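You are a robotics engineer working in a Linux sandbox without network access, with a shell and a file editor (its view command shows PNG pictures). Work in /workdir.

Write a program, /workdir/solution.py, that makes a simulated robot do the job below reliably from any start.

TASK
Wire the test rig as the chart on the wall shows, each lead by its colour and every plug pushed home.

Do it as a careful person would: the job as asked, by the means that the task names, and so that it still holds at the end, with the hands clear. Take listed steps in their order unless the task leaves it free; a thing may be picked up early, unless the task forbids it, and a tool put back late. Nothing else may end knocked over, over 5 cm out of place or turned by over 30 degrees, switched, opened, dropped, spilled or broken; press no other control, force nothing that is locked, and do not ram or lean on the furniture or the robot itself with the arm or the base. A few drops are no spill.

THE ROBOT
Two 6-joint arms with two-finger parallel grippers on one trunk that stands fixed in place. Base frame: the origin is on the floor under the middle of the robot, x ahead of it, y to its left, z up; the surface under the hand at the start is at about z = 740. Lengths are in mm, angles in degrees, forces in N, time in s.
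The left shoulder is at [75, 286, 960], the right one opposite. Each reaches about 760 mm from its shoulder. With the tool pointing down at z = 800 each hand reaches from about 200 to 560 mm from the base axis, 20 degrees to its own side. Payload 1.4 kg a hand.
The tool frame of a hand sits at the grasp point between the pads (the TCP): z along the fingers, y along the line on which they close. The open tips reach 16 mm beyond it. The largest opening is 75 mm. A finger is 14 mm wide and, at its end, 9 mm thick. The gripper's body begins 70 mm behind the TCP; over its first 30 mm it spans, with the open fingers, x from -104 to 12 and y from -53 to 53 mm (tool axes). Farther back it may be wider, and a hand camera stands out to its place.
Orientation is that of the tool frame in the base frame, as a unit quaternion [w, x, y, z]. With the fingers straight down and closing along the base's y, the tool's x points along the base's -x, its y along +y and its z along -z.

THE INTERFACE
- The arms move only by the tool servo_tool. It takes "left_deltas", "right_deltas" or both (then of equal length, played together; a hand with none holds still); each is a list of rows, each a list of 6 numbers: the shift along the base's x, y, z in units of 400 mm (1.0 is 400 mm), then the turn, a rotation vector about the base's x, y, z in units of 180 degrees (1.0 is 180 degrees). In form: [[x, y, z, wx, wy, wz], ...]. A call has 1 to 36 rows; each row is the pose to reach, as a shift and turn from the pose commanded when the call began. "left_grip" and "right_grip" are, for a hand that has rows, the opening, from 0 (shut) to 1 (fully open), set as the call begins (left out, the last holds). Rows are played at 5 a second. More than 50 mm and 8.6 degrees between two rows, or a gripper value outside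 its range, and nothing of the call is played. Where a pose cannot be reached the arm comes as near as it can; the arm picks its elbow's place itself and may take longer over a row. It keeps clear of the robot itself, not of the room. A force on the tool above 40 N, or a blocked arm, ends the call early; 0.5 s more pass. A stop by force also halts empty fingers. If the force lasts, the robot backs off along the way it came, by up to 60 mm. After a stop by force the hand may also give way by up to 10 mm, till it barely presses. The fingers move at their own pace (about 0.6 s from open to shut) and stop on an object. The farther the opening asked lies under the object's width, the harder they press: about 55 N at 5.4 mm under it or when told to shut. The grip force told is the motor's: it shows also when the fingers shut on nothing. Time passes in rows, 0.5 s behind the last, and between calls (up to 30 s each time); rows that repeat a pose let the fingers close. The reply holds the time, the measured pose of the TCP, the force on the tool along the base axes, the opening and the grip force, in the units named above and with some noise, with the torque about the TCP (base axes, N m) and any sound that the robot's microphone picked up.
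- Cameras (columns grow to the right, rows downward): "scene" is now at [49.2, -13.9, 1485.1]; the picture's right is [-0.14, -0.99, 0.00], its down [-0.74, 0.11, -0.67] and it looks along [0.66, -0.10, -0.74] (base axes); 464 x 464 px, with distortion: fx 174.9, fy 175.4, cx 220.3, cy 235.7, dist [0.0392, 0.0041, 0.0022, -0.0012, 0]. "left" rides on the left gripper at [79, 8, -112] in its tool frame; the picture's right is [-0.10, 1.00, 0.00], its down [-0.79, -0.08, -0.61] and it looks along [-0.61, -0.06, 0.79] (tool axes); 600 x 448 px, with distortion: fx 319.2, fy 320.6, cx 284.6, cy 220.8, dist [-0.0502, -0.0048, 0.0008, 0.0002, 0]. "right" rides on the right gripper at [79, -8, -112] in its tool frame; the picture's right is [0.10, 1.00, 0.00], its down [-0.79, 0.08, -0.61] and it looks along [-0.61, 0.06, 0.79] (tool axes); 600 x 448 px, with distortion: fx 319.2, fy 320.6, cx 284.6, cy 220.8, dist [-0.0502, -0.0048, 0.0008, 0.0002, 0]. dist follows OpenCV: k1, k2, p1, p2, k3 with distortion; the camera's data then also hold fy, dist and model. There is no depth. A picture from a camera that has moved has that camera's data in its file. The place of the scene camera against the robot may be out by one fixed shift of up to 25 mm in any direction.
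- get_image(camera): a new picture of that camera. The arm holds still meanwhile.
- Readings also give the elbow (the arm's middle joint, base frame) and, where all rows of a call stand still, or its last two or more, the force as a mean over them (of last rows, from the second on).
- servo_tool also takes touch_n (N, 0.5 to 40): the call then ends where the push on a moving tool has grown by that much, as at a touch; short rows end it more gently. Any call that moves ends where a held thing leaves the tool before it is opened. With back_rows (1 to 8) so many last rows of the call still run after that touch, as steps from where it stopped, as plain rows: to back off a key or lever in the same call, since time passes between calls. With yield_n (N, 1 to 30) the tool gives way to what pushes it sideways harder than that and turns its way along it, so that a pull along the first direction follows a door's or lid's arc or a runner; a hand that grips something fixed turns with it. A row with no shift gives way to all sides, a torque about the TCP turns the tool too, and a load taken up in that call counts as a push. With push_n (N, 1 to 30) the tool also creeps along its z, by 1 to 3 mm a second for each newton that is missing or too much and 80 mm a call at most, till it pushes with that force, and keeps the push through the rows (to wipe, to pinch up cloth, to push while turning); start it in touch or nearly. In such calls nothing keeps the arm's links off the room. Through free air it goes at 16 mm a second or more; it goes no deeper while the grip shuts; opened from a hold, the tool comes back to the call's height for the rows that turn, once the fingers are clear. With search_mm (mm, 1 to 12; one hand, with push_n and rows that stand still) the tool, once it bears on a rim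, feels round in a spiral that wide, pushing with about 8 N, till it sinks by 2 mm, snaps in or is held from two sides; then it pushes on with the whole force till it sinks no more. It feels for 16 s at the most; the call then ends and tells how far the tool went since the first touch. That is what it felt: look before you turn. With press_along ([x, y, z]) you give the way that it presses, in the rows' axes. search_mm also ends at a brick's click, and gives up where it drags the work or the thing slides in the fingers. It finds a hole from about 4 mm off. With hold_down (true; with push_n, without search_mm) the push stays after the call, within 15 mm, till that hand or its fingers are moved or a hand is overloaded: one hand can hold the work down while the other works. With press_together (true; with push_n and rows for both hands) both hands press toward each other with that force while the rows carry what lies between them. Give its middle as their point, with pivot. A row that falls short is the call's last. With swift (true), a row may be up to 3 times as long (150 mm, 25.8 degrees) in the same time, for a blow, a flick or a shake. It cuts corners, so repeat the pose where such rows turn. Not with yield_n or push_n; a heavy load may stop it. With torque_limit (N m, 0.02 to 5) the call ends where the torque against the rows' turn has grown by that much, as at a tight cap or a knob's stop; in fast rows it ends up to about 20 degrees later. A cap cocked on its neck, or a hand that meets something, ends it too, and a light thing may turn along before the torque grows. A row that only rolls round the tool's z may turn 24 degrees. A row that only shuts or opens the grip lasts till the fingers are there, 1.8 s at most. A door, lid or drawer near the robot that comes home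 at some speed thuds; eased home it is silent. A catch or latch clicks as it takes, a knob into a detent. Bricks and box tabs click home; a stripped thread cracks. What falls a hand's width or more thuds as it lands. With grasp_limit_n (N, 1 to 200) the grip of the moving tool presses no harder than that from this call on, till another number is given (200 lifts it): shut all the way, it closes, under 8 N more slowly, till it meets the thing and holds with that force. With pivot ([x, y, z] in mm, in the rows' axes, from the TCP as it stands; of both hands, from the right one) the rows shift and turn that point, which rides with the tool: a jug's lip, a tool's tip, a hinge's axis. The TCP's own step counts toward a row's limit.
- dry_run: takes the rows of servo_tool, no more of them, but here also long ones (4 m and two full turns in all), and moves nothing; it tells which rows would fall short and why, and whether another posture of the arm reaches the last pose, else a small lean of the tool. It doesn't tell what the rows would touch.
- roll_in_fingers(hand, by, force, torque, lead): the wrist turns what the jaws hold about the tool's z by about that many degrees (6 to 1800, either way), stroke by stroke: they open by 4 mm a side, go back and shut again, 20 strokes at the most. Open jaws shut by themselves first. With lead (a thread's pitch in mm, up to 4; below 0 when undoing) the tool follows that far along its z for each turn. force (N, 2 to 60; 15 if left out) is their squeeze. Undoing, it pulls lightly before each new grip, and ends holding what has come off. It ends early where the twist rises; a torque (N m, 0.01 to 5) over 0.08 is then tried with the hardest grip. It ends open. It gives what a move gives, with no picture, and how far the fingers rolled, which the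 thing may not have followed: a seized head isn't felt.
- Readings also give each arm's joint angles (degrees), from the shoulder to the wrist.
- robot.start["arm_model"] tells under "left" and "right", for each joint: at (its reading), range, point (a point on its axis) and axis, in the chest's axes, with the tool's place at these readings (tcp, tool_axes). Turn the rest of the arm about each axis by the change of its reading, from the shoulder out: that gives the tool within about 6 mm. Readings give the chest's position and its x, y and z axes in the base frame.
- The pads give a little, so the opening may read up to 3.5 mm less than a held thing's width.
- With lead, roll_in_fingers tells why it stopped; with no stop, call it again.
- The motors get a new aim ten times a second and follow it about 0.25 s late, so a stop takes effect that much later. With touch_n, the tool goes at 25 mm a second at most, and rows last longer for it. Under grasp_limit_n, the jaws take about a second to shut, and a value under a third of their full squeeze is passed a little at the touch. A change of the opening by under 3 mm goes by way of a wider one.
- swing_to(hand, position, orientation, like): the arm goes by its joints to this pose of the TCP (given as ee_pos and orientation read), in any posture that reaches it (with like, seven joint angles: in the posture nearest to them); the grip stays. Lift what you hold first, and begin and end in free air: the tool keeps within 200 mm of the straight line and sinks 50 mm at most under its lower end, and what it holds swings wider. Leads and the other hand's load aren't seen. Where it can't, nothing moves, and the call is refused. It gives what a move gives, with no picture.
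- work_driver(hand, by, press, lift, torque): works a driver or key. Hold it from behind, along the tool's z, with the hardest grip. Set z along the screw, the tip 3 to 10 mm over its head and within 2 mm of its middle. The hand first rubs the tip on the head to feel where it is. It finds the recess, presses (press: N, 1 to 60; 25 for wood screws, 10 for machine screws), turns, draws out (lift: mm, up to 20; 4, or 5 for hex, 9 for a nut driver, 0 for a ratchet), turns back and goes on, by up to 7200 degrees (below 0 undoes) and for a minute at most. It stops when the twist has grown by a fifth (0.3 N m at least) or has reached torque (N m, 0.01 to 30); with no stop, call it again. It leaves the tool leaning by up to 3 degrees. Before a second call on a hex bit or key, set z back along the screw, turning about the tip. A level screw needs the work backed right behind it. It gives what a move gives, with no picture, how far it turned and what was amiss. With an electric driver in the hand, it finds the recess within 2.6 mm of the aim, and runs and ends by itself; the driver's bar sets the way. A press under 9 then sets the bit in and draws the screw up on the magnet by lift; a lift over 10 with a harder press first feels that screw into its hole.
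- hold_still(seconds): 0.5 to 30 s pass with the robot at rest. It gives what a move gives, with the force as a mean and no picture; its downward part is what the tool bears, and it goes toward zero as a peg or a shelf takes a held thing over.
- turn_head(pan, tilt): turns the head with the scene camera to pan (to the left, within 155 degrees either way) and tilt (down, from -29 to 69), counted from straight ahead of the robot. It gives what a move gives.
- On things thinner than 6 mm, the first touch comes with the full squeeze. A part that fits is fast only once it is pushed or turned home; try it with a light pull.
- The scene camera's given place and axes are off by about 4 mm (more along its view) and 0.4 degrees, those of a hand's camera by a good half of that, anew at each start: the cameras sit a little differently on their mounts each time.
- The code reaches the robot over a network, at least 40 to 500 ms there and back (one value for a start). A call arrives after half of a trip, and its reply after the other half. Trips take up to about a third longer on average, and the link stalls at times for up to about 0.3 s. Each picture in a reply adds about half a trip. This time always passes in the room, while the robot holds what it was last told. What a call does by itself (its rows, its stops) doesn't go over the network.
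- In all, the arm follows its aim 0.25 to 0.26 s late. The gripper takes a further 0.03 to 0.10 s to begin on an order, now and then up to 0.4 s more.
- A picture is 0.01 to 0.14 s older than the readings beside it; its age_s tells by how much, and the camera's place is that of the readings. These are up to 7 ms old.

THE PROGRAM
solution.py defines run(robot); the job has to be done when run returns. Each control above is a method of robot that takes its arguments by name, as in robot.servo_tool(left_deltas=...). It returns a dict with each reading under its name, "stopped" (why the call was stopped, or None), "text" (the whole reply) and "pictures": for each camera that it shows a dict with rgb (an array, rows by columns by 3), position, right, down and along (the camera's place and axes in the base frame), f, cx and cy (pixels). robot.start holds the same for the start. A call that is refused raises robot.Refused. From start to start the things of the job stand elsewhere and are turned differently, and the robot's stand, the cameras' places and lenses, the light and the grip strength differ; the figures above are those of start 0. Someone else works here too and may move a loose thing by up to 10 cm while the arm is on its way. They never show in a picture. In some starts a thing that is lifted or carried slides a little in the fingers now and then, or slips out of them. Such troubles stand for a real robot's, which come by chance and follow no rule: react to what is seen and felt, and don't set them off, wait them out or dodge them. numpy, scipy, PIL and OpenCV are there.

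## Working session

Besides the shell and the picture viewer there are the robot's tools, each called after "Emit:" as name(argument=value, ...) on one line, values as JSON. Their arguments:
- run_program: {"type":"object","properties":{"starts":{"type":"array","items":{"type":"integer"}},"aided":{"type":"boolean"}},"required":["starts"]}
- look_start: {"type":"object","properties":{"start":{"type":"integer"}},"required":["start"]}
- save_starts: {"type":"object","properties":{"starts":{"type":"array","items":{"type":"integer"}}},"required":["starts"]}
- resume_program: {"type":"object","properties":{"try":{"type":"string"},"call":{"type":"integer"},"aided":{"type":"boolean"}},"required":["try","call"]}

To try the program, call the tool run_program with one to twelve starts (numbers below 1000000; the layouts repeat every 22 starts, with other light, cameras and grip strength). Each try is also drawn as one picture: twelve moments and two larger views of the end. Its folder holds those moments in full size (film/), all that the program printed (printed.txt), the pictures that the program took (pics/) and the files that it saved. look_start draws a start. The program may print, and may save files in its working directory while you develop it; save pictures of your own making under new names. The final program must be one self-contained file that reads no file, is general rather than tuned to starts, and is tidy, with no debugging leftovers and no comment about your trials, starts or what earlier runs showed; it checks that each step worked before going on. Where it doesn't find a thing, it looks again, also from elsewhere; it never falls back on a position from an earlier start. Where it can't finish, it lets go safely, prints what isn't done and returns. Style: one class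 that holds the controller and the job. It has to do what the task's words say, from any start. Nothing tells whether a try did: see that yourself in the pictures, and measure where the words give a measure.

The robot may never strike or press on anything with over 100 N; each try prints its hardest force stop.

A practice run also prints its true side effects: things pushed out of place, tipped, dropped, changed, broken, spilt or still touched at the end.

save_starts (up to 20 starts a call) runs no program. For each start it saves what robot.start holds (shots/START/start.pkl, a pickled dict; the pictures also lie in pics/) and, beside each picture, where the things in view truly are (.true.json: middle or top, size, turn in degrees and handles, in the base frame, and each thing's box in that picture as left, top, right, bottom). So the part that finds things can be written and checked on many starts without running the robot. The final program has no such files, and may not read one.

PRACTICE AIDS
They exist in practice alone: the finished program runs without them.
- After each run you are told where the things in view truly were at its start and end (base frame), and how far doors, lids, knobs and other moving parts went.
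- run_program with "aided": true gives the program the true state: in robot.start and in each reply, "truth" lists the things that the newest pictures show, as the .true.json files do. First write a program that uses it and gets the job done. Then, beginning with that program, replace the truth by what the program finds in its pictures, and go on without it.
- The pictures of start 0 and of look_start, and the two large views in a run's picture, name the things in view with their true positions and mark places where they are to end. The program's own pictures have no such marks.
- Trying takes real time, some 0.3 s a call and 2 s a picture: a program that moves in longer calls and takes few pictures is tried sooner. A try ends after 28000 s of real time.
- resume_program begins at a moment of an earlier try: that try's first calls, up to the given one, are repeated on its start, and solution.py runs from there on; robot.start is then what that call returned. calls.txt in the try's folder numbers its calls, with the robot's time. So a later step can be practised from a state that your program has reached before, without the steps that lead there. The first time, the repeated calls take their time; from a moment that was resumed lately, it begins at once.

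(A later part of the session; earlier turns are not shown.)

```bash
cd /workdir && sed -n 420,835p part1.py
```

```text
        k1, k2, p1, p2 = view.dist[:4]
        r2 = np.minimum(x * x + y * y, 3.0)
        scale = 1 + k1 * r2 + k2 * r2 * r2
        bent = np.stack([x * scale + 2 * p1 * x * y + p2 * (r2 + 2 * x * x),
                         y * scale + 2 * p2 * x * y + p1 * (r2 + 2 * y * y)], -1)
        return bent * np.diag(view.lens)[:2] + view.lens[:2, 2]

    def pixels(self, view, points):
        """Pixels of points given in the rig's frame."""
        return self.project(view, carry(inverse(view.camera), points))

    @staticmethod
    def on_plane(view, pixels, axis, level):
        """Where the rays of these pixels meet a plane across one of the rig's axes."""
        flat = cv2.undistortPoints(np.asarray(pixels, float).reshape(-1, 1, 2), view.lens, view.dist)
        rays = np.c_[flat[:, 0], np.ones(len(flat))] @ view.camera[:3, :3].T
        reach = (level - view.camera[axis, 3]) / rays[:, axis]
        return view.camera[:3, 3] + rays * np.where(reach > 0, reach, 1e5)[:, None]

    @staticmethod
    def sample(image, pixels, how=cv2.INTER_LINEAR):
        return cv2.remap(image, pixels.astype(np.float32), None, how)

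    @staticmethod
    def fill(mask, pixels, value=1):
        hull = cv2.convexHull(np.round(pixels * 8).astype(np.int32))
        cv2.fillConvexPoly(mask, hull, value, shift=3)

    def clear_of_gripper(self, view, arm):
        parts = [list(itertools.product((-100, 12), (-41, 41), (-100, -70)))]
        end = [(6, 0, 14.7), (6, 2.7, 14.7), (-6, 0, 14), (-6, 2.7, 14)]
        middle = [(6.7, 1.2, -14.8), (6.7, 7.6, -14.8), (-33, 1.4, -14.8), (-33, 7.6, -14.8)]
        root = [(8, 3, -70), (8, 23, -70), (8, 22, -51), (-90, 5, -50), (-90, 22, -50), (-90, 22, -70)]
        for sign in (1, -1):
            parts += [(np.array(part) + (0, arm.opening / 2, 0)) * (1, sign, 1)
                      for part in (end + middle, middle + root)]
        free = np.ones_like(view.free)
        for part in parts:
            self.fill(free, self.project(view, carry(inverse(arm.mount), part)), 0)
        return cv2.erode(free, np.ones((3, 3), np.uint8))

    def find_edges(self, view, place, edges, reach):
        """Search the picture across each model edge. Gives hit, pixel, normal and strength."""
        at = self.project(view, carry(place, edges[:, :3]))
        along = self.project(view, carry(place, edges[:, :3] + 0.1 * edges[:, 3:6])) - at
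        along /= np.linalg.norm(along, axis=1, keepdims=True) + 1e-9
        normal = along[:, ::-1] * (1, -1)
        bright = self.project(view, carry(place, edges[:, :3] + 0.1 * edges[:, 6:9])) - at
        sign = np.sign((bright * normal).sum(1))[:, None]
        steps = np.arange(-reach - 1.0, reach + 1.01, 0.5)
        grid = (at[:, None, None] + normal[:, None, None] * steps[:, None, None]
                + along[:, None, None] * np.array([-1.0, 0.0, 1.0])[:, None]).reshape(len(at), -1, 2)
        profile = self.sample(view.soft, grid, cv2.INTER_CUBIC).reshape(len(at), -1, 3, 3).mean(2)
        slope = profile[:, 2:] - profile[:, :-2]
        slope = np.where(sign == 0, np.sqrt((slope ** 2).mean(2)), slope.mean(2) * sign)
        free = self.sample(view.free, grid, cv2.INTER_NEAREST).reshape(len(at), -1, 3).all(2)
        slope *= free[:, 2:] & free[:, :-2]
        steps = steps[1:-1]
        best = 1 + np.argmax((slope * np.exp(-0.5 * (steps / reach) ** 2))[:, 1:-1], 1)
        before, peak, after = (slope[np.arange(len(at)), best + i] for i in (-1, 0, 1))
        shift = steps[best] + 0.25 * np.clip(
            (before - after) / np.minimum(before - 2 * peak + after, -1e-6), -2, 2)
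        middle = free.shape[1] // 2
        visible = free[:, middle - 3:middle + 4].all(1)
        strength = np.minimum(peak / 0.12, 1.0) * (peak > 0.035) * (peak > np.maximum(before, after) - 0.01)
        return visible, at + normal * shift[:, None], normal, strength

    def fit(self, view, place, outline, pivot, doubt, reaches, noise=1.0):
        """Fit a model's pose in the camera's frame to the edges in the picture.

        outline(pose) gives the model's edges. The pose may shift and turn about
        the frame pivot, as far as the covariance doubt allows.
        """
        prior, inner = inverse(doubt), inverse(pivot) @ place
        change, known, share, count = np.zeros(6), prior, 0.0, 0
        for reach in reaches:
            edges = outline(place)
            if len(edges) == 0:
                break
            visible, pixels, normal, strength = self.find_edges(view, place, edges, reach)
            points, pixels, normal, strength = (
                part[visible] for part in (edges[:, :3], pixels, normal, strength))
            for _ in range(4):
                seen = carry(place, points)
                miss = ((pixels - self.project(view, seen)) * normal).sum(1)
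                pull = np.c_[normal, -(normal * seen[:, :2]).sum(1) / seen[:, 2]]
                pull = pull * view.lens[0, 0] / seen[:, 2:] @ pivot[:3, :3]
                lever = carry(inverse(pivot), seen) - change[:3]
                jacobian = np.c_[pull, np.radians(np.cross(lever, pull))]
                weight = strength / (1 + (miss / (reach / 4)) ** 2) / noise ** 2
                known = prior + jacobian.T @ (jacobian * weight[:, None])
                change = change + np.linalg.solve(known, jacobian.T @ (weight * miss) - prior @ change)
                place = pivot @ pose(change[:3], change[3:]) @ inner
            count = int(np.sum((np.abs(miss) < 0.9) & (strength > 0)))
            share = count / max(len(points), 1)
        return SimpleNamespace(place=place, change=change, doubt=inverse(known), share=share, count=count)

    @staticmethod
    def ratios(rgb):
        """Each pixel's two colour ratios and its brightness, as logarithms."""
        red, green, blue = np.moveaxis(np.log(rgb + 6), -1, 0)
        return np.stack([red - green, blue - green, (red + green + blue) / 3], -1)

    @staticmethod
    def hue(tint, colour):
        """How much these tints look like a strong colour, from 0 to 1."""
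        wanted = np.array(TINTS[colour], np.float32)
        part = tint[..., :2] @ wanted / (wanted @ wanted)
        stray = np.linalg.norm(tint[..., :2] - part[..., None] * wanted, axis=-1) / np.linalg.norm(wanted)
        return ramp(part, 0.25, 0.5) * ramp(stray / np.maximum(part, 0.2), 0.5, 0.3)

    def tints(self, view):
        """The picture's colour ratios and brightness, counted from the mat's."""
        if view.tint is None:
            tint = self.ratios(view.rgb)
            grid = np.stack(np.meshgrid(np.arange(-330, -20, 4.0), np.arange(-470, 470, 4.0), MAT_Z), -1)
            pixels = self.pixels(view, grid[:, :, 0])
            mat = self.sample(tint, pixels)[self.sample(view.free, pixels, cv2.INTER_NEAREST) > 0]
            if len(mat) < 50:
                raise Trouble("the mat is not in view")
            view.tint = tint - np.median(mat, 0)
        return view.tint

    def likeness(self, view, colour):
        """How much each pixel looks like this colour, from 0 to 1."""
        if colour != "white":
            return self.hue(self.tints(view), colour) * view.free
        tint = cv2.GaussianBlur(self.tints(view), (0, 0), 0.8)
        mat = ((np.linalg.norm(tint[..., :2], axis=2) < 0.15) & (tint[..., :2].sum(2) < 0.14)) * view.free
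        mat = mat.astype(np.float32)
        near = cv2.GaussianBlur(tint * mat[..., None], (0, 0), 14)
        tint = tint - near / (cv2.GaussianBlur(mat, (0, 0), 14)[..., None] + 1e-3)
        grey = ramp(np.linalg.norm(tint[..., :2] - np.float32(TINTS[colour]), axis=2), 0.3, 0.18)
        return (grey * ramp(tint[..., :2].sum(2) + 0.3 * tint[..., 2], 0.12, 0.26)
                * ramp(tint[..., 2], -0.45, -0.15) * view.free)

    # ------------------------------------------------------- finding the rig

    @staticmethod
    def make_rig_edges():
        edges = []
        for _, y, kind in PORTS + DEVICES:
            w, h = np.array(KINDS[kind].hole) / 2
            if KINDS[kind].round:
                for angle in np.radians(np.arange(0, 360, 30)):
                    c, s = np.cos(angle), np.sin(angle)
                    edges.append([[0, y + w * c, w * s, 0, -s, c, 0, c, s]])
                continue
            for sign in (1, -1):
                edges.append(edge((0, y - w + 1, sign * h), (0, y + w - 1, sign * h), 5, (0, 0, sign)))
                edges.append(edge((0, y + sign * w, 1 - h), (0, y + sign * w, h - 1), 4, (0, sign, 0)))
        for y, (w, low, high) in [(0.0, HUB_FACE)] + [(y, DEVICE_FACE) for _, y, _ in DEVICES]:
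            count = int(w / 4)
            edges.append(edge((0, y - w + 4, high), (0, y + w - 4, high), count, (0, 0, 1)))
            edges.append(edge((0, y - w + 4, low), (0, y + w - 4, low), count, (0, 0, -1 if y else 1)))
            for sign in (1, -1):
                edges.append(edge((1, y + sign * w, low + 4), (1, y + sign * w, high - 4), 6))
        w, _, high = HUB_FACE
        edges.append(edge((RIG_DEPTH, 5 - w, high + 1), (RIG_DEPTH, w - 5, high + 1), 30, (-1, 0, 0)))
        return np.vstack(edges)

    def match_rig(self, view):
        """Match the colours of the boxes' tops. Gives the score and where the rig seems to be."""
        tint = self.tints(view)
        white = ramp(tint[..., 2], 0.1, 0.5) * ramp(np.linalg.norm(tint[..., :2] - 0.18, axis=2), 0.3, 0.15)
        dark = ramp(tint[..., 2], -0.15, -0.5)
        layers = np.dstack([white, self.likeness(view, "blue"), self.likeness(view, "red"), dark])
        x, y = np.meshgrid(np.arange(-240, 320, 3.0), np.arange(-750, 750, 3.0))
        grid, row = np.dstack([x, y, np.full_like(x, HUB_FACE[2])]), (x > -12) & (x < RIG_DEPTH)
        boxes = {name: row & (np.abs(y - at) < DEVICE_FACE[0]) for name, at, _ in DEVICES}
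        rest = boxes["BATTERY"] | boxes["JOYSTICK"] | boxes["CAMERA"] | boxes["SPEAKER"]
        parts = (row & (np.abs(y) < HUB_FACE[0]), boxes["SONAR"], boxes["SERVO"], rest)
        near = [cv2.dilate(part.astype(np.uint8), np.ones((11, 11), np.uint8)) for part in parts]
        template = np.dstack([2.0 * part - around for part, around in zip(parts, near)]) * (1, 2, 2, 0.4)
        rows, columns = np.nonzero(np.any(template, axis=2))
        corner = rows.min(), columns.min()
        template = template[corner[0]:rows.max() + 1, corner[1]:columns.max() + 1].astype(np.float32)
        best = (-np.inf, None)
        for yaw in np.arange(-15, 15.1, 1.5):
            turn = pose(turn=(0, 0, yaw))
            flat = self.sample(layers.astype(np.float32), self.pixels(view, carry(turn, grid)))
            _, score, _, at = cv2.minMaxLoc(cv2.matchTemplate(flat, template, cv2.TM_CCORR))
            if score > best[0]:
                best = (score, turn @ pose(grid[at[::-1]] - grid[corner]))
        return best[0] / template[template > 0].sum(), best[1]

    def find_rig_from_head(self):
        """Place the robot roughly in the rig's frame."""
        for pan, tilt in ((0, 55), (-10, 45), (12, 50)):
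            self.robot.turn_head(pan=pan, tilt=tilt)
            picture = self.robot.get_image(camera="scene")["pictures"]["scene"]
            score, rig = self.match_rig(self.make_view(picture, self.base() @ self.read_camera(picture)))
            if score > 0.3:
                self.state[:4] = difference(inverse(rig) @ self.base(), np.eye(4))[[0, 1, 2, 5]]
                return
        raise Trouble("the rig was not found")

    def spot_sockets(self, view):
        """The hub's sockets as a row of dark spots: their places in the rig and their pixels."""
        grey = view.soft.mean(2)
        dark = 1 - grey / cv2.morphologyEx(grey, cv2.MORPH_CLOSE, np.ones((21, 21), np.uint8))
        _, labels, sizes, spots = cv2.connectedComponentsWithStats(((dark > 0.25) * view.free).astype(np.uint8))
        depth = np.bincount(labels.ravel(), dark.ravel()) / sizes[:, 4]
        solid = sizes[:, 4] / (sizes[:, 2] * sizes[:, 3])
        at = self.on_plane(view, spots, 0, 0.0)[:, 1:]
        keep = (solid > 0.5) & (sizes[:, 4] > 3) & (sizes[:, 4] < 400) & (np.abs(at) < (220, 90)).all(1)
        spots, at, worth = spots[keep], at[keep], (depth * solid)[keep]
        ys = np.array([y for _, y, _ in PORTS])
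        best = (0.0, [], [])
        for a, d in itertools.permutations(at, 2):
            if 96 < a[0] - d[0] < 144 and abs(a[1] - d[1]) < 30:
                row = d + np.outer((ys - ys[4]) / (ys[1] - ys[4]), a - d)
                gaps = np.linalg.norm(row[:, None] - at, axis=2)
                hit, nearest = gaps.min(1) < 2.5 + np.abs(ys - 20) / 40, gaps.argmin(1)
                if hit.sum() >= 6 and worth[nearest[hit]].sum() > best[0]:
                    best = (worth[nearest[hit]].sum(), np.outer(ys[hit], (0, 1, 0)), spots[nearest[hit]])
        return best[1:]

    def find_rig_from_hand(self, arm, view):
        """A wide search for the rig in a hand's picture, for an arm whose errors are unknown."""
        sockets, spots = self.spot_sockets(view)
        if len(spots) == 0:
            return False
        before = self.state.copy()
        for _ in range(4):
            tool, sensitivity = self.tool(arm), self.sensitivity(arm)

            def sockets_at(change):
                moved = pose(tool[:3, 3] + change[:3], change[3:]) @ pose(-tool[:3, 3]) @ tool
                return self.project(view, carry(inverse(moved @ arm.mount), sockets)).ravel()

            now = sockets_at(np.zeros(6))
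            jacobian = np.transpose([sockets_at(0.1 * step) - now for step in np.eye(6)]) * 10 @ sensitivity
            miss = spots.ravel() - now + jacobian @ (self.state - before)
            spread = jacobian @ self.doubt @ jacobian.T + 0.25 * np.eye(len(now))
            self.state = before + self.doubt @ jacobian.T @ np.linalg.solve(spread, miss)
        view.camera = self.tool(arm) @ arm.mount
        if self.track_rig(arm, view, (3, 5, 6, 4, 3, 2, 2)):
            return True
        self.state = before
        return False

    def track_rig(self, arm, view, reaches=(6, 4, 2, 2)):
        """Measure the rig in a hand's picture and correct the model of the arm by it."""
        clear = SimpleNamespace(**vars(view))
        clear.free = view.free.copy()
        plugs = [(self.home(socket), socket[2]) for socket in self.plugged]
        if arm.held:
            plugs.append((self.tool(arm) @ arm.held.place, arm.held.kind))
        for place, kind in plugs:
            self.fill(clear.free, self.pixels(view, carry(place, self.plug_bounds(kind))), 0)
        place = inverse(view.camera)
        sensitivity = self.sensitivity(arm)
        fit = self.fit(clear, place, lambda _: self.rig_edges, place @ pose(self.tool(arm)[:3, 3]),
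                       sensitivity @ self.doubt @ sensitivity.T, reaches)
        view.rig = fit
        if fit.count < 30 or fit.share < 0.5:
            return False
        self.learn(sensitivity, -fit.change, fit.doubt)
        view.camera = self.tool(arm) @ arm.mount
        return True

    def calibrate_mount(self, arm, view):
        """Find how the camera sits on its hand, from the outline of the open fingers."""
        edges = []
        for sign in (1, -1):
            for line, outward, count in ((FINGER_BACK, (0, sign, 0), 12), (FINGER_END, (0, 0, 1), 4),
                                         (FINGER_FRONT, (0, -sign, 0), 8)):
                line = (np.array(line) + (0, arm.opening / 2, 0)) * (1, sign, 1)
                edges += [edge(a, b, count, outward) for a, b in zip(line, line[1:])]
        view.free[:] = 1
        fit = self.fit(view, inverse(arm.told_mount), lambda _: np.vstack(edges), np.eye(4),
                       np.diag(np.repeat([3.0, 0.25], 3) ** 2), (14, 10, 6, 3, 2), 0.5)
        if fit.share > 0.7:
            arm.mount = inverse(fit.place)
        return fit.share > 0.7

    # ----------------------------------------------------- finding the plugs

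    @staticmethod
    def home(socket, gap=0.0):
        """The pose of a plug in this socket, or drawn out of it by gap."""
        return pose((-HALF_LENGTH - gap, socket[1], 0))

    @staticmethod
    def section(kind, grow=0.0):
        """The corners (y, z) of the cross-section of a plug's body."""
        if KINDS[kind].round:
            angles = np.radians(np.arange(0, 360, 15))
            return (HALF_HEIGHT + grow) * np.c_[np.cos(angles), np.sin(angles)]
        half = np.array([KINDS[kind].width / 2, HALF_HEIGHT]) + grow - 0.4
        return half * [(1, -1), (1, 1), (-1, 1), (-1, -1)]

    def plug_body(self, kind, grow=0.0):
        return np.array([(sign * (HALF_LENGTH + grow), y, z)
                         for sign in (1, -1) for y, z in self.section(kind, grow)])

    @staticmethod
    def plug_sleeve(grow=0.0):
        angles = np.radians(np.arange(0, 360, 30))
        return np.array([(x, (r + grow) * np.cos(a), (r + grow) * np.sin(a)) for a in angles
                         for x, r in ((-HALF_LENGTH, 4.0), (-HALF_LENGTH - SLEEVE - grow, 2.6))])

    def plug_bounds(self, kind):
        return np.vstack([self.plug_body(kind, 1.5), self.plug_sleeve(1.5)])

    def plug_edges(self, view, kind, place):
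        """The edges of a plug's body that a camera sees when the plug has this pose."""
        eye, corners, length = inverse(place)[:3, 3], self.section(kind), HALF_LENGTH - 0.25
        following = np.roll(corners, -1, 0)
        facing = ((eye[1:] - corners) * (following - corners)[:, ::-1] * (1, -1)).sum(1) > 0
        smooth, edges = KINDS[kind].round, []
        for i, (a, b) in enumerate(zip(corners, following)):
            if (facing[i] != facing[i - 1]) or (facing[i] and not smooth):
                edges.append(edge((1 - length, *a), (length - 1, *a), 8))
            inset = 0.0 if smooth else 0.08 * (b - a)
            for x in (length, -length):
                if facing[i] or eye[0] / x > 1:
                    edges.append(edge((x, *(a + inset)), (x, *(b - inset)), 1 if smooth else 8))
        edges = np.vstack(edges)
        if eye[0] > 0:
            return edges
        sleeve = cv2.convexHull(self.project(view, carry(place, self.plug_sleeve(0.7))).astype(np.float32))
        pixels = self.project(view, carry(place, edges[:, :3])).tolist()
        return edges[[cv2.pointPolygonTest(sleeve, pixel, False) < 0 for pixel in pixels]]

    def match_plug(self, view, likeness, kind, places, slack):
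        """Which of these poses (camera's frame), shifted across the view, fits a colour's patch."""
        best = (-1.0, None)
        padded = cv2.copyMakeBorder(likeness.astype(np.float32), *[300] * 4, cv2.BORDER_CONSTANT)
        for place in places:
            scale = view.lens[0, 0] / place[2, 3]
            tail = [(x - HALF_LENGTH - SLEEVE, y, z) for x, y, z in itertools.product((0, -5), (-2, 2), (-2, 2))]
            tip = list(itertools.product((HALF_LENGTH, HALF_LENGTH + 9), (-6, 6), (-3, 3)))
            shapes = [self.project(view, carry(place, points)) + 300 for points in (
                self.plug_body(kind), self.plug_sleeve(), tail, self.plug_body(kind, 4.0),
                self.plug_sleeve(4.0), tip)]
            low = np.vstack(shapes).min(0).astype(int)
            size = np.vstack(shapes).max(0).astype(int) - low + 2
            masks = [np.zeros(size[::-1], np.float32) for _ in shapes]
            for mask, shape in zip(masks, shapes):
                self.fill(mask, shape - low)
            body, sleeve, tail, around, around_sleeve, tip = masks
            inside = np.maximum.reduce([body, sleeve, tail])
            outside = np.maximum(around, around_sleeve) * (1 - inside) * (1 - tip)
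            stem = inside - body
            template = (body / body.sum() * 0.8 + stem / max(stem.sum(), 1) * 0.2 - outside / outside.sum())
            room = int(slack * scale) + 1
            (left, top), (right, bottom) = low - room, low + size + room
            if min(left, top) < 0 or right > padded.shape[1] or bottom > padded.shape[0]:
                continue
            scores = cv2.matchTemplate(padded[top:bottom, left:right], template, cv2.TM_CCORR)
            _, score, _, at = cv2.minMaxLoc(scores)
            if score > best[0]:
                best = (score, pose(np.r_[(np.array(at) - room) / scale, 0]) @ place)
        return best

    def lying_plug(self, view, likeness, kind, point, yaws, spread):
        """The plug on the mat with one of these yaws, about spread from this point, if any."""
        places = [inverse(view.camera) @ pose(point, (0, 0, yaw)) for yaw in yaws]
        score, place = self.match_plug(view, likeness, kind, places, 6.0 + spread)
        if score < 0.5:
            return None
        place, eye, doubt = view.camera @ place, view.camera[:3, 3], np.array([spread, spread, 2.0])
        ray = (place[:3, 3] - eye) / doubt
        place[:3, 3] = eye + ray * doubt * ((point - eye) / doubt @ ray) / (ray @ ray)
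        plug = self.trace_plug(view, kind, place, np.diag(np.r_[doubt, 1.0, 1.0, 6.0] ** 2), (4, 3, 2, 2))
        plug.score = score + 0.3 * plug.share
        return plug

    def trace_plug(self, view, kind, place, doubt, reaches):
        """Refine the pose of a lying plug by its edges."""
        place = inverse(view.camera) @ place
        fit = self.fit(view, place, lambda p: self.plug_edges(view, kind, p), place, doubt, reaches)
        place = view.camera @ fit.place
        return SimpleNamespace(place=pose(place[:3, 3], (0, 0, heading(place))),
                               doubt=fit.doubt, share=fit.share)

    def follow_plug(self, view, colour, kind, plug):
        """Measure a lying plug again from nearer by. None if it is no longer there."""
        doubt = plug.doubt + np.diag(np.array([0.7, 0.7, 0.7, 0.5, 0.5, 1.0]) ** 2)
        tries = [self.trace_plug(view, kind, plug.place @ pose(shift), doubt, (5, 4, 3, 2, 2))
                 for shift in ((0, 0, 0), (0, 2, 0), (0, -2, 0), (0, 0, 2), (0, 0, -2))]
        best = max(tries, key=lambda found: found.share - 0.05 * np.linalg.norm(
            found.place[:3, 3] - plug.place[:3, 3]))
        return best if best.share > 0.4 and self.cover(view, colour, kind, best.place) > 0.3 else None

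    def cover(self, view, colour, kind, place):
        """How much of what is in view of a plug's body with this pose has this colour."""
        body = np.zeros_like(view.free)
        self.fill(body, self.pixels(view, carry(place, self.plug_body(kind, -0.7))))
        body = (body * view.free) > 0
        return self.likeness(view, colour)[body].mean() if body.sum() > 20 else 0.0

    def spot_plugs(self, view, colour, kind):
        """The plugs of one colour that lie on the mat in this picture, best first."""
        likeness = self.likeness(view, colour)
        for socket in self.plugged:
            self.fill(likeness, self.pixels(view, carry(self.home(socket), self.plug_bounds(socket[2]))), 0)
        thick = cv2.distanceTransform((likeness > 0.5).astype(np.uint8), cv2.DIST_L2, 5)
        rows, columns = np.nonzero((thick > 2) & (thick >= cv2.dilate(thick, np.ones((9, 9), np.uint8))))
        if len(rows) == 0:
            return []
        points = self.on_plane(view, np.c_[columns, rows], 2, REST_Z)
        radius = thick[rows, columns] * carry(inverse(view.camera), points)[:, 2] / view.lens[0, 0]
        on_mat = (points[:, 0] < -14) & (points[:, 0] > -480) & (np.abs(points[:, 1]) < 530)
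        found, tried = [], []
        for i in np.argsort(-radius):
            if not (on_mat[i] and 4.0 < radius[i] < 14) or len(tried) > 5 \
                    or any(np.linalg.norm(points[i] - other) < 12 for other in tried):
                continue
            tried.append(points[i])
            plug = self.lying_plug(view, likeness, kind, points[i], range(0, 360, 12), 5.0)
            if plug and all(np.linalg.norm(plug.place[:3, 3] - other.place[:3, 3]) > 12 for other in found):
                found.append(plug)
        return sorted(found, key=lambda plug: -plug.score)
```

```bash
cd /workdir && cat part2.py
```

```text
    def overlook(self, arm, point):
        """Look down on a point of the mat."""
        usual = np.clip((carry(inverse(self.base()), point)[0] - 330) / 10, -15, 15)
        for lean, height in itertools.product(usual + np.array([0, 12, -12, 24]), (290, 250, 340)):
            goal = tool_pose((0, 0, 0), 0, lean)
            eye = point + height * np.array([-np.tan(np.radians(lean + 20)), 0, 1])
            goal[:3, 3] = eye - goal[:3, :3] @ arm.mount[:3, 3]
            if self.has_room(arm, goal):
                self.travel(arm, goal, opening=0.0)
                view = self.look(arm)
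                self.track_rig(arm, view)
                return view
        return None

    def survey_points(self, side):
        nearest = carry(self.base(), (215, 0, 0))[0]
        return [np.array([x, y * side, REST_Z]) for x, y in
                ((-100, 110), (-100, 330), (max(-255, nearest), 330), (max(-255, nearest), 110))]

    @staticmethod
    def merge(plugs):
        """One entry for each plug that was seen more than once, best first."""
        result = []
        for plug in sorted(plugs, key=lambda plug: -plug.score):
            if all(np.linalg.norm(plug.place[:3, 3] - other.place[:3, 3]) > 30 for other in result):
                result.append(plug)
        return result

    def survey(self, arm):
        """Note the plugs that lie on this arm's side of the mat."""
        for point in self.survey_points(SIDE[arm.hand]):
            view = self.overlook(arm, point)
            for colour, (device, _) in self.leads.items() if view else ():
                found = self.loose.get(colour, []) + self.spot_plugs(view, colour, device[2])
                self.loose[colour] = self.merge(found)[:2]

    def find_plug(self, colour, socket):
        """Look for the loose plug that is meant for this socket, first where it was seen last."""
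        mate, = set(self.leads[colour]) - {socket}
        count = 1 if mate in self.plugged else 2

        def choose(plugs):
            return max(plugs, key=lambda plug: plug.place[1, 3] * (socket[1] - mate[1]))

        points = self.survey_points(1) + self.survey_points(-1)
        known = self.loose.get(colour, [])[:count]
        expected = np.r_[choose(known).place[:2, 3] if known else (-150, socket[1]), REST_Z]
        if mate in self.plugged:
            anchor = np.array([-40, mate[1], REST_Z])
            expected = anchor + (expected - anchor) * min(1.0, LEAD_REACH / np.linalg.norm(expected - anchor))
        points.sort(key=lambda point: np.linalg.norm(point - expected))
        found = []
        for point in [expected] + points:
            view = self.overlook(self.arm_near(point[1], socket), point)
            found = self.merge(found + (self.spot_plugs(view, colour, socket[2]) if view else []))[:count]
            sure = [plug for plug in found if plug.score > 0.75]
            self.note("seen", colour, f1(point[:2], 0), [(f1(p.place[:2, 3], 0), round(heading(p.place)), round(p.score, 2)) for p in found])  # dev
            near = [plug for plug in sure if np.linalg.norm(plug.place[:3, 3] - expected) < 120]
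            if len(sure) == count:
                break
            if near and len(known) == count:
                found = near[:1] + [plug for plug in known if plug is not choose(known)]
                break
        if not found:
            raise Trouble("no loose %s plug was found" % colour)
        self.loose[colour] = found
        return choose(found)

    def arm_near(self, y, socket):
        """The arm on a socket's side, unless y lies well over on the other."""
        side = y if abs(y) > 180 else socket[1]
        return self.arms["left" if side > 0 else "right"]

    def crowding(self, view, colour, place):
        """How much of the mat around a plug with this pose is taken by other leads."""
        grid = np.stack(np.meshgrid(np.arange(-40, 32, 1.5), np.arange(-28, 28.1, 1.5), -3.0), -1)[:, :, 0]
        pixels = self.pixels(view, carry(place, grid))
        if view.others is None:
            view.others = sum(self.likeness(view, other) for other in TINTS if other != colour)
            view.others = (np.minimum(view.others, 1) + 0.03 * (1 - view.free)).astype(np.float32)
        inside = self.sample(np.ones_like(view.others), pixels)
        return np.mean(self.sample(view.others, pixels) + 0.03 * (1 - inside))

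    # ------------------------------------------------------------- the chart

    def read_chart(self, view):
        """The two sockets of each colour. Empty unless the whole chart reads clearly."""

        def wall(points):
            points = CHART + np.insert(points, 0, 0.0, axis=-1)
            return self.ratios(self.sample(view.rgb, self.pixels(view, points)))

        grid = np.dstack(np.meshgrid(np.arange(-300.0, 300), np.arange(-200.0, 200)))
        tint = wall(grid)
        red = self.hue(tint - np.median(tint[100:300, 100:500], (0, 1)), "red") > 0.5
        _, _, sizes, spots = cv2.connectedComponentsWithStats(red.astype(np.uint8))
        spots = spots[(sizes[:, 2:4].max(1) < 18) & (sizes[:, 4] > 8)] + grid[0, 0]
        if len(spots) < 4:
            return {}
        pins = spots[np.linalg.norm(CHART_PINS[:, None] - spots, axis=2).argmin(1)]
        if np.ptp(pins - CHART_PINS, axis=0).max() > 30:
            return {}
        warp = cv2.getPerspectiveTransform(np.float32(CHART_PINS), np.float32(pins))
        patch = np.dstack(np.meshgrid(np.arange(-11.0, 12), np.arange(-3.0, 4)))

        def line_colour(point):
            across = wall(cv2.perspectiveTransform(patch + point, warp)).mean(0)
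            across = (across - across[[0, 1, -2, -1]].mean(0))[6:-6]
            scores = {colour: self.hue(across, colour).sum() for colour in TINTS if colour != "white"}
            colour = max(scores, key=scores.get)
            if scores[colour] > 1:
                return colour
            return "white" if np.ptp(across[:, 2]) > 0.1 else None

        ports, devices = ([line_colour(point) for point in row] for row in (CHART_PORTS, CHART_DEVICES))
        self.note("chart", ports, devices)  # dev
        if any(ports.count(colour) != 1 or devices.count(colour) != 1 for colour in TINTS):
            return {}
        leads = {colour: (DEVICES[devices.index(colour)], PORTS[ports.index(colour)]) for colour in TINTS}
        return leads if all(device[2] == port[2] for device, port in leads.values()) else {}

    def study_chart(self, arm):
        for position, lean in (((-230, 0, 300), 62), ((-250, 60 * SIDE[arm.hand], 300), 55),
                               ((-200, 0, 340), 52), ((-270, 0, 260), 68)):
            if not self.leads and self.has_room(arm, tool_pose(position, 0, lean)):
                self.travel(arm, tool_pose(position, 0, lean), opening=0.0)
                self.leads = self.read_chart(self.look(arm))

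    # -------------------------------------------------------------- planning

    @staticmethod
    def hold(lean, yaw=0.0, roll=0.0, along=-6.3):
        """A hand's pose in the frame of a lying plug, with its fingertips just above the mat."""
        hand = pose(turn=(roll, 0, 0)) @ tool_pose((0, 0, 0), yaw, lean)
        tips = carry(hand, list(itertools.product((-6, 6), (-15, 15), (14.7,))))
        hand[:3, 3] = -carry(hand, FINGERTIP) + (along, 0, 0)
        hand[2, 3] = -4.5 - tips[:, 2].min()
        return hand

    def can_take(self, arm, goal, margin=7.0):
        return self.has_room(arm, goal, margin) and self.has_room(arm, pose((0, 0, 50)) @ goal, margin)

    def arms_for(self, socket):
        return sorted(self.arms.values(), key=lambda arm: -SIDE[arm.hand] * socket[1])

    def plan_insertion(self, place, socket, margin=7.0):
        """An arm and a hold for taking a lying plug straight into its socket, if there is one.

        The fingers flare, so the hand has to lean back to get a plug home.
        """
        for arm in self.arms_for(socket):
            for lean, yaw in ((45, 0), (40, 0), (45, 10), (45, -10), (40, 10), (40, -10), (35, 0),
                              (35, 10), (35, -10)):
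                hold = self.hold(lean, yaw)
                if arm.ready and self.can_take(arm, place @ hold, margin) and all(
                        self.posture(arm, self.home(socket, gap) @ self.hold(lean), 7.0) is not None
                        for gap in (0, 45)):
                    return arm, hold
        return None

    def plan_turn(self, place, colour, socket):
        """Arms and holds for taking a plug from above, most natural first."""
        toward_robot = np.sign(np.sin(np.radians(heading(place) - self.state[3])))
        options = sorted(
            itertools.product((15, 0, -15, 30), (0, 12, -12, 24, -24), (0, 10, 20), (0, 180), (0, 1)),
            key=lambda o: abs(o[0] - 12) / 15 + abs(o[1]) / 8 + o[2] / 5 + o[3] / 90 + 4 * o[4])
        for lean, yaw, roll, flip, other in options:
            arm = self.arms_for(socket)[other]
            hold = self.hold(lean, yaw + flip, roll * toward_robot, -2.0)
            if arm.ready and self.can_take(arm, place @ hold):
                yield arm, hold, self.hold(lean, flip, 0.0, -2.0)

    def resting_places(self, colour, socket, view=None):
        """Poses in front of a socket in which a plug may be laid down, best first."""
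        mate, = set(self.leads[colour]) - {socket}
        side = np.sign(socket[1] - mate[1])
        options = []
        for x, shift, yaw in itertools.product((-90, -120, -150, -185, -220), (-90, -60, -30, 0, 30),
                                               (40, 20, 60, 0)):
            place = pose((x, socket[1] + side * shift, REST_Z), (0, 0, side * yaw))
            slack = LEAD_REACH - np.linalg.norm(place[:2, 3] - (-40, mate[1]))
            if mate not in self.plugged or slack > 30:
                cost = abs(x + 115) / 100 + abs(shift + 20) / 100 + abs(yaw - 35) / 40
                options.append((cost + (40 * self.crowding(view, colour, place) if view else 0), place))
        return [place for _, place in sorted(options, key=lambda option: option[0])]

    # -------------------------------------------------------------- handling

    @staticmethod
    def between_jaws(place):
        """The nearest pose (tool's frame) that shut jaws allow a plug."""
        flipped = place[1, 1] < 0
        pitch = np.degrees(np.arctan2(-place[2, 0], place[0, 0]))
        return pose(place[:3, 3] * (1, 0, 1), (0, pitch, 0)) @ pose(turn=(180 * flipped, 0, 0))

    def reach_for(self, arm, place, hold, height):
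        """The hand's pose this high above a plug, turned a little if it has to be."""
        for yaw in (0, 4, -4, 8, -8):
            goal = pose((0, 0, height)) @ place @ pose(turn=(0, 0, yaw)) @ hold
            if self.posture(arm, goal) is not None:
                return goal
        raise Trouble("the plug is out of reach")

    def pick_up(self, arm, hold, plug, colour, kind):
        """Close in on a lying plug under the eye of the hand's camera, and grip it."""
        self.travel(arm, self.reach_for(arm, plug.place, hold, 50), opening=KINDS[kind].width + 13)
        view = self.look(arm)
        self.track_rig(arm, view)
        likeness, point = self.likeness(view, colour), np.r_[plug.place[:2, 3], REST_Z]
        yaws = heading(plug.place) + np.arange(-18, 19, 6)
        plug = self.lying_plug(view, likeness, kind, point, yaws, 7.0)
        if plug is None:
            raise Trouble("the %s plug is not where it was seen" % colour)
        self.note("  hover", f1(plug.place[:3, 3]), round(heading(plug.place)), round(plug.score, 2), round(plug.share, 2))  # dev
        for height in (14, 0, 12, 0, 12, 0):
            self.go(arm, self.reach_for(arm, plug.place, hold, height), speed=60.0)
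            view = self.look(arm)
            found = self.follow_plug(view, colour, kind, plug)
            if found is None and self.cover(view, colour, kind, plug.place) < 0.2:
                raise Trouble("the %s plug was lost from view" % colour)
            plug = found or plug
            miss = carry(inverse(plug.place) @ self.tool(arm), FINGERTIP) - carry(hold, FINGERTIP)
            self.note("  at", height, f1(plug.place[:3, 3]), round(heading(plug.place)), found and round(found.share, 2), "miss", f1(miss))  # dev
            if height == 0 and np.all(np.abs(miss) < (3.0, 5.0, 3.5)):
                break
        else:
            raise Trouble("the fingers did not get around the %s plug" % colour)
        self.shut_on(arm, plug.place, colour, kind)

    def shut_on(self, arm, place, colour, kind):
        self.grip(arm, 0.0, 6)
        self.note("  width", arm.opening, self.reply[arm.hand + "_finger_force"])  # dev
        if not -4.0 < arm.opening - KINDS[kind].width < 0.5:
            raise Trouble("the fingers did not shut on the %s plug alone" % colour)
        arm.held = SimpleNamespace(colour=colour, kind=kind,
                                   place=self.between_jaws(inverse(self.tool(arm)) @ place))

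    def let_go(self, arm):
        width = KINDS[arm.held.kind].width if arm.held else arm.opening
        arm.held = None
        self.grip(arm, min(width + 11, FULL_OPENING), 4)

    def measure_held(self, arm, view):
        """Find how the plug sits between the fingers; it may have slid."""
        held = arm.held
        if arm.opening < KINDS[held.kind].width - 6:
            raise Trouble("the %s plug slipped out" % held.colour)
        doubt = np.diag(np.array([1.0, 0.02, 1.5, 0.02, 3.0, 0.02]) ** 2)
        best = (0.0, None)
        for x, z, pitch in [(0, 0, 0)] + list(itertools.product((0, -5, 5), (0, -3, 3), (0, -10, 10))):
            place = inverse(arm.mount) @ held.place @ pose((x, 0, z), (0, pitch, 0))
            fit = self.fit(view, place, lambda p: self.plug_edges(view, held.kind, p), place,
                           doubt, (5, 3, 2, 2), 0.7)
            score = fit.share - 0.015 * np.linalg.norm((x, z, pitch / 3))
            if score > best[0]:
                best = (score, arm.mount @ fit.place)
            if best[0] > 0.7:
                break
        self.note("  held", round(best[0], 2), f1(difference(inverse(held.place) @ best[1], np.eye(4))) if best[0] else None)  # dev
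        if best[0] > 0.45:
            held.place = best[1]
        return best[0] > 0.45

    def lay_down(self, arm, place):
        """Put the held plug on the mat with this pose."""
        colour, goal = arm.held.colour, place @ inverse(arm.held.place)
        self.travel(arm, pose((0, 0, 20)) @ goal)
        self.go(arm, pose((0, 0, 1)) @ goal, speed=50.0)
        self.let_go(arm)
        self.loose[colour] = [SimpleNamespace(place=place, score=1.0)] + self.loose[colour]

    def turn_plug(self, plug, colour, socket):
        """Lay a plug in front of its socket, turned so that it can be taken for plugging in."""
        self.note("turning", colour)  # dev
        arm = self.arm_near(socket[1], socket)
        places = self.resting_places(colour, socket, self.overlook(arm, np.array([-150, socket[1], REST_Z])))
        arm, hold, place = self.choose_turn(plug.place, places, colour, socket)
        self.note("  with", arm.hand, "hold", f1(difference(hold, tool_pose((0, 0, 0)))[3:], 0), "to", f1(place[:2, 3], 0), round(heading(place)))  # dev
        self.pick_up(arm, hold, plug, colour, socket[2])
        self.loose[colour] = [other for other in self.loose[colour] if other is not plug]
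        self.lay_down(arm, place)

    def choose_turn(self, start, places, colour, socket):
        """The arm, hold and new place for a plug; where none is ideal, one that is a step on the way."""
        holds = list(itertools.islice(self.plan_turn(start, colour, socket), 12))
        halfway = [place @ pose(turn=(0, 0, np.sign(heading(start)) * 50)) for place in places[:10]]
        for place, ideal in [(place, True) for place in places[:40]] + [(place, False) for place in halfway]:
            for arm, hold, aligned in holds:
                if self.can_take(arm, place @ aligned, 9.0):
                    if not ideal or self.plan_insertion(place, socket, 15.0):
                        return arm, hold, place
                    break
        raise Trouble("the %s plug is out of reach" % colour)

    # ----------------------------------------------------------- plugging in

    def tip(self, arm, socket):
        """Where the held plug's tip is, counted from the mouth of a socket."""
        place = self.tool(arm) @ arm.held.place
        return carry(place, (HALF_LENGTH + KINDS[socket[2]].tip, 0, 0)) - (0, socket[1], 0)

    def aim(self, arm, socket, depth, aside=(0, 0)):
        """The hand's pose that puts the held plug's tip this deep into a socket."""
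        return pose((0, *aside)) @ self.home(socket, KINDS[socket[2]].tip - depth) @ inverse(arm.held.place)

    def take_aim(self, arm):
        """Measure both the rig and the held plug in one picture."""
        view = self.look(arm)
        if not (self.track_rig(arm, view) or self.track_rig(arm, view, (14, 9, 6, 4, 2, 2))):
            raise Trouble("the rig was lost from view")
        self.note("  rig", round(view.rig.share, 2), view.rig.count, f1(view.rig.change))  # dev
        return self.measure_held(arm, view)

    def push(self, arm, socket, aside, *forces):
        depth = min(self.tip(arm, socket)[0], KINDS[socket[2]].tip) + 1
        self.press(arm, self.aim(arm, socket, depth, aside), np.array([0, socket[1], 0]), *forces)
        self.note("  push", f1(np.max(forces, 0)), f1(self.tip(arm, socket)), self.truth(arm.held.colour, socket))  # dev

    def feel_for_socket(self, arm, socket, aside):
        """Slide the tip over the face to a spot and try it there. True if the tip went in."""
        force = np.array([3.0, 0.0, 0.0])
        for _ in range(5):
            miss = aside - self.tip(arm, socket)[1:]
            force[1:] = np.clip(force[1:] + 0.5 * miss, -3.5, 3.5)
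            self.push(arm, socket, aside, force, force)
            if np.linalg.norm(aside - self.tip(arm, socket)[1:]) < 1.2:
                break
        touch = self.tip(arm, socket)[0]
        self.push(arm, socket, aside, *np.linspace(force, (10, 0, 0), 4), (10, 0, 0), (10, 0, 0))
        depth = self.tip(arm, socket)[0]
        return depth > 6.0 or (depth > 3.0 and depth - touch > 2.0)

    def push_home(self, arm, socket, force=22.0):
        self.plugged[socket] = arm.held.colour
        strength = np.r_[np.linspace(10, force, 8), force, force, np.linspace(force, 0, 6)]
        try:
            self.push(arm, socket, (0, 0), *np.outer(strength, (1, 0, 0)))
        except Trouble as trouble:
            print("While pushing:", trouble)
        self.let_go(arm)
        self.go(arm, pose((-12, 0, 32)) @ self.tool(arm), speed=80.0)

    def insert(self, arm, socket):
        """Bring the held plug to its socket and push it home."""
        self.travel(arm, self.aim(arm, socket, -30))
        self.take_aim(arm)
        for aside in np.array([(0, 0), (0, 0), (1.5, 0), (-1.5, 0), (0, 1.5), (0, -1.5), (2, 2), (-2, 2)]):
            self.go(arm, self.aim(arm, socket, -6, aside + (0, 0.7)), speed=50.0)
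            if not self.take_aim(arm):
                raise Trouble("the %s plug does not sit right in the fingers" % arm.held.colour)
            self.note("  before", f1(self.tip(arm, socket)))  # dev
            self.go(arm, self.aim(arm, socket, 3, aside + (0, 0.7)), speed=25.0)
            self.note("  touch", f1(self.tip(arm, socket)), self.truth(arm.held.colour, socket))  # dev
            if self.feel_for_socket(arm, socket, aside):
                self.push_home(arm, socket)
                return
            self.push(arm, socket, aside, *np.linspace((8, 0, 0), (0, 0, 0), 4))
            self.go(arm, self.aim(arm, socket, -16), speed=40.0)
        raise Trouble("the %s plug did not go into %s" % (arm.held.colour, socket[0]))

    def gap(self, view, socket):
        """How far the plug in a socket stands out from home. None if there is no plug."""
        doubt = np.diag(np.array([2.0, 0.3, 0.3, 0.5, 0.7, 0.7]) ** 2)
        fits = []
        for gap in (0, 2, 4, 7, 10):
            place = inverse(view.camera) @ self.home(socket, gap)
            fits.append(self.fit(view, place, lambda p: self.plug_edges(view, socket[2], p), place,
                                 doubt, (3, 2, 2), 0.7))
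        best = max(fits, key=lambda fit: fit.share)
        place = view.camera @ best.place
        cover = self.cover(view, self.plugged[socket], socket[2], place)
        self.note("  gap", socket[0], [(round(-HALF_LENGTH - (view.camera @ f.place)[0, 3], 1), round(f.share, 2)) for f in fits], "cover", round(cover, 2), self.truth(self.plugged[socket], socket))  # dev
        return -HALF_LENGTH - place[0, 3] if best.share > 0.35 and cover > 0.25 else None

    def inspect(self, arm, socket):
        """Look at the plug in a socket, from more than one place if need be. Gives its gap."""
        for x, shift, z, lean in ((-50, 0, 60, 25), (-60, 35, 50, 30), (-60, -35, 50, 30)):
            goal = tool_pose((x, socket[1] + shift, z), 0, lean)
            if self.posture(arm, goal) is not None:
                self.travel(arm, goal, opening=50.0)
                view = self.look(arm)
                gap = self.gap(view, socket) if self.track_rig(arm, view, (8, 6, 4, 2, 2)) else None
                if gap is not None:
                    return gap
        return None

    def push_again(self, arm, socket, gap):
        """Take hold of a plug that is in its socket but not home, and push."""
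        place, hold = self.home(socket, gap), self.hold(48)
        self.travel(arm, pose((-10, 0, 28)) @ place @ hold, opening=KINDS[socket[2]].width + 13)
        self.track_rig(arm, self.look(arm))
        self.go(arm, place @ hold, speed=40.0)
        self.shut_on(arm, place, self.plugged[socket], socket[2])
        self.push(arm, socket, (0, 0), *np.linspace((0, 0, 0), (10, 0, 0), 4))
        self.push_home(arm, socket, 27.0)

    # --------------------------------------------------------------- the job

    def connect(self, colour, socket):
        """Get a plug of this colour home in this socket."""
        arm = self.arms_for(socket)[0]
        if socket not in self.plugged:
            for turns in itertools.count():
                plug = self.find_plug(colour, socket)
                plan = self.plan_insertion(plug.place, socket)
                if plan:
                    break
                if turns == 3:
                    raise Trouble("the %s plug does not stay turned toward the rig" % colour)
                self.turn_plug(plug, colour, socket)
            arm, hold = plan
            self.note("taking", colour, arm.hand, f1(difference(hold, tool_pose((0, 0, 0)))[3:], 0))  # dev
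            self.pick_up(arm, hold, plug, colour, socket[2])
            self.loose[colour] = [other for other in self.loose[colour] if other is not plug]
            self.insert(arm, socket)
        for pushes in itertools.count():
            gap = self.inspect(arm, socket)
            if gap is None:
                del self.plugged[socket]
                raise Trouble("there is no plug in %s" % socket[0])
            if gap < HOME_GAP:
                self.seated.add(socket)
                return
            if pushes == 2:
                raise Trouble("the plug in %s does not go home" % socket[0])
            self.push_again(arm, socket, gap)

    def recover(self):
        """Lay down what the working hand holds, and take the hand up."""
        arm = self.busy
        try:
            if arm and arm.held and arm.opening > 6:
                place = self.tool(arm) @ arm.held.place
                if place[0, 3] > -50:
                    self.go(arm, pose((-25, 0, 0)) @ self.tool(arm), speed=40.0)
                self.lay_down(arm, pose((min(place[0, 3], -90), place[1, 3], REST_Z), (0, 0, heading(place))))
        except Trouble as trouble:
            print("While laying a plug down:", trouble)
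        try:
            if arm:
                self.let_go(arm)
                self.go(arm, *self.raised(arm, self.tool(arm)) or [self.tool(arm)], speed=100.0)
        except Trouble as trouble:
            print("While taking the hand up:", trouble)

    def get_arm_ready(self, arm):
        """Measure a hand's camera against its fingers, and then the arm against the rig."""
        side = SIDE[arm.hand]
        for x, y, z, lean in ((-200, 170, 150, 0), (-180, 260, 120, 10), (-150, 100, 120, 10)):
            self.travel(arm, tool_pose((x, y * side, z), 0, lean), opening=FULL_OPENING)
            if self.calibrate_mount(arm, self.look(arm)):
                break
        for x, y, z, lean in ((-150, 40, 150, 40), (-120, 20, 110, 40), (-170, 70, 170, 45), (-110, 0, 90, 35)):
            self.travel(arm, tool_pose((x, y * side, z), 0, lean), opening=0.0)
            if self.find_rig_from_hand(arm, self.look(arm)):
                arm.ready = True
                return
        raise Trouble("the %s hand's camera did not find the hub" % arm.hand)

    def get_ready(self):
        self.state[:4] = (-530, 80, -778, 0)
        for arm in self.arms.values():
            self.park(arm)
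        self.find_rig_from_head()
        for arm in (self.arms["right"], self.arms["left"]):
            self.get_arm_ready(arm)
            self.study_chart(arm)
            self.survey(arm)
        if not self.leads:
            raise Trouble("the chart could not be read")
        self.note("base", f1(self.state[:4]), {c: [(f1(p.place[:2, 3], 0), round(heading(p.place)), round(p.score, 2)) for p in l] for c, l in self.loose.items()})  # dev

    def unfinished(self):
        return [(colour, socket) for colour, sockets in self.leads.items()
                for socket in sockets if socket not in self.seated]

    def wire(self):
        """Side by side, the leads nearest to the rig first. What fails is tried again later."""
        nearness = {colour: np.mean([plug.place[0, 3] for plug in self.loose.get(colour, [])] or [-400])
                    for colour in self.leads}
        while True:
            due = [(self.failures[socket] // 2, -np.sign(self.leads[colour][0][1]), -nearness[colour],
                    socket in PORTS, colour, socket) for colour, socket in self.unfinished()
                   if self.failures[socket] < MOST_TRIES]
            if not due:
                return
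            colour, socket = min(due)[-2:]
            self.mark(colour, socket)  # dev
            try:
                self.connect(colour, socket)
            except Trouble as trouble:
                print("%s plug for %s: %s" % (colour, socket[0], trouble))
                self.failures[socket] += 1
                self.recover()

    def check_all(self):
        """Look at all plugs once more, since a later lead may have tugged at an earlier one."""
        for y in (-330, -210, -80, 80, 210, 330):
            arm = self.arm_near(y, ("", y))
            self.travel(arm, tool_pose((-55, y, 70), 0, 25), opening=FULL_OPENING)
            view = self.look(arm)
            tracked = self.track_rig(arm, view, (8, 6, 4, 2, 2))
            for socket in [socket for socket in self.seated if abs(socket[1] - y) < 50]:
                gap = self.gap(view, socket) if tracked else None
                if gap is None or gap > HOME_GAP:
                    self.seated.discard(socket)

    def run(self):
        try:
            self.get_ready()
            self.wire()
            self.check_all()
            self.wire()
        except Trouble as trouble:
            print("Stopped:", trouble)
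            self.recover()
        if self.busy:
            self.park(self.busy)
        for colour, socket in self.unfinished():
            print("Not done: the %s plug is not home in %s" % (colour, socket[0]))
        if self.leads and not self.unfinished():
            print("All plugs are home.")
```

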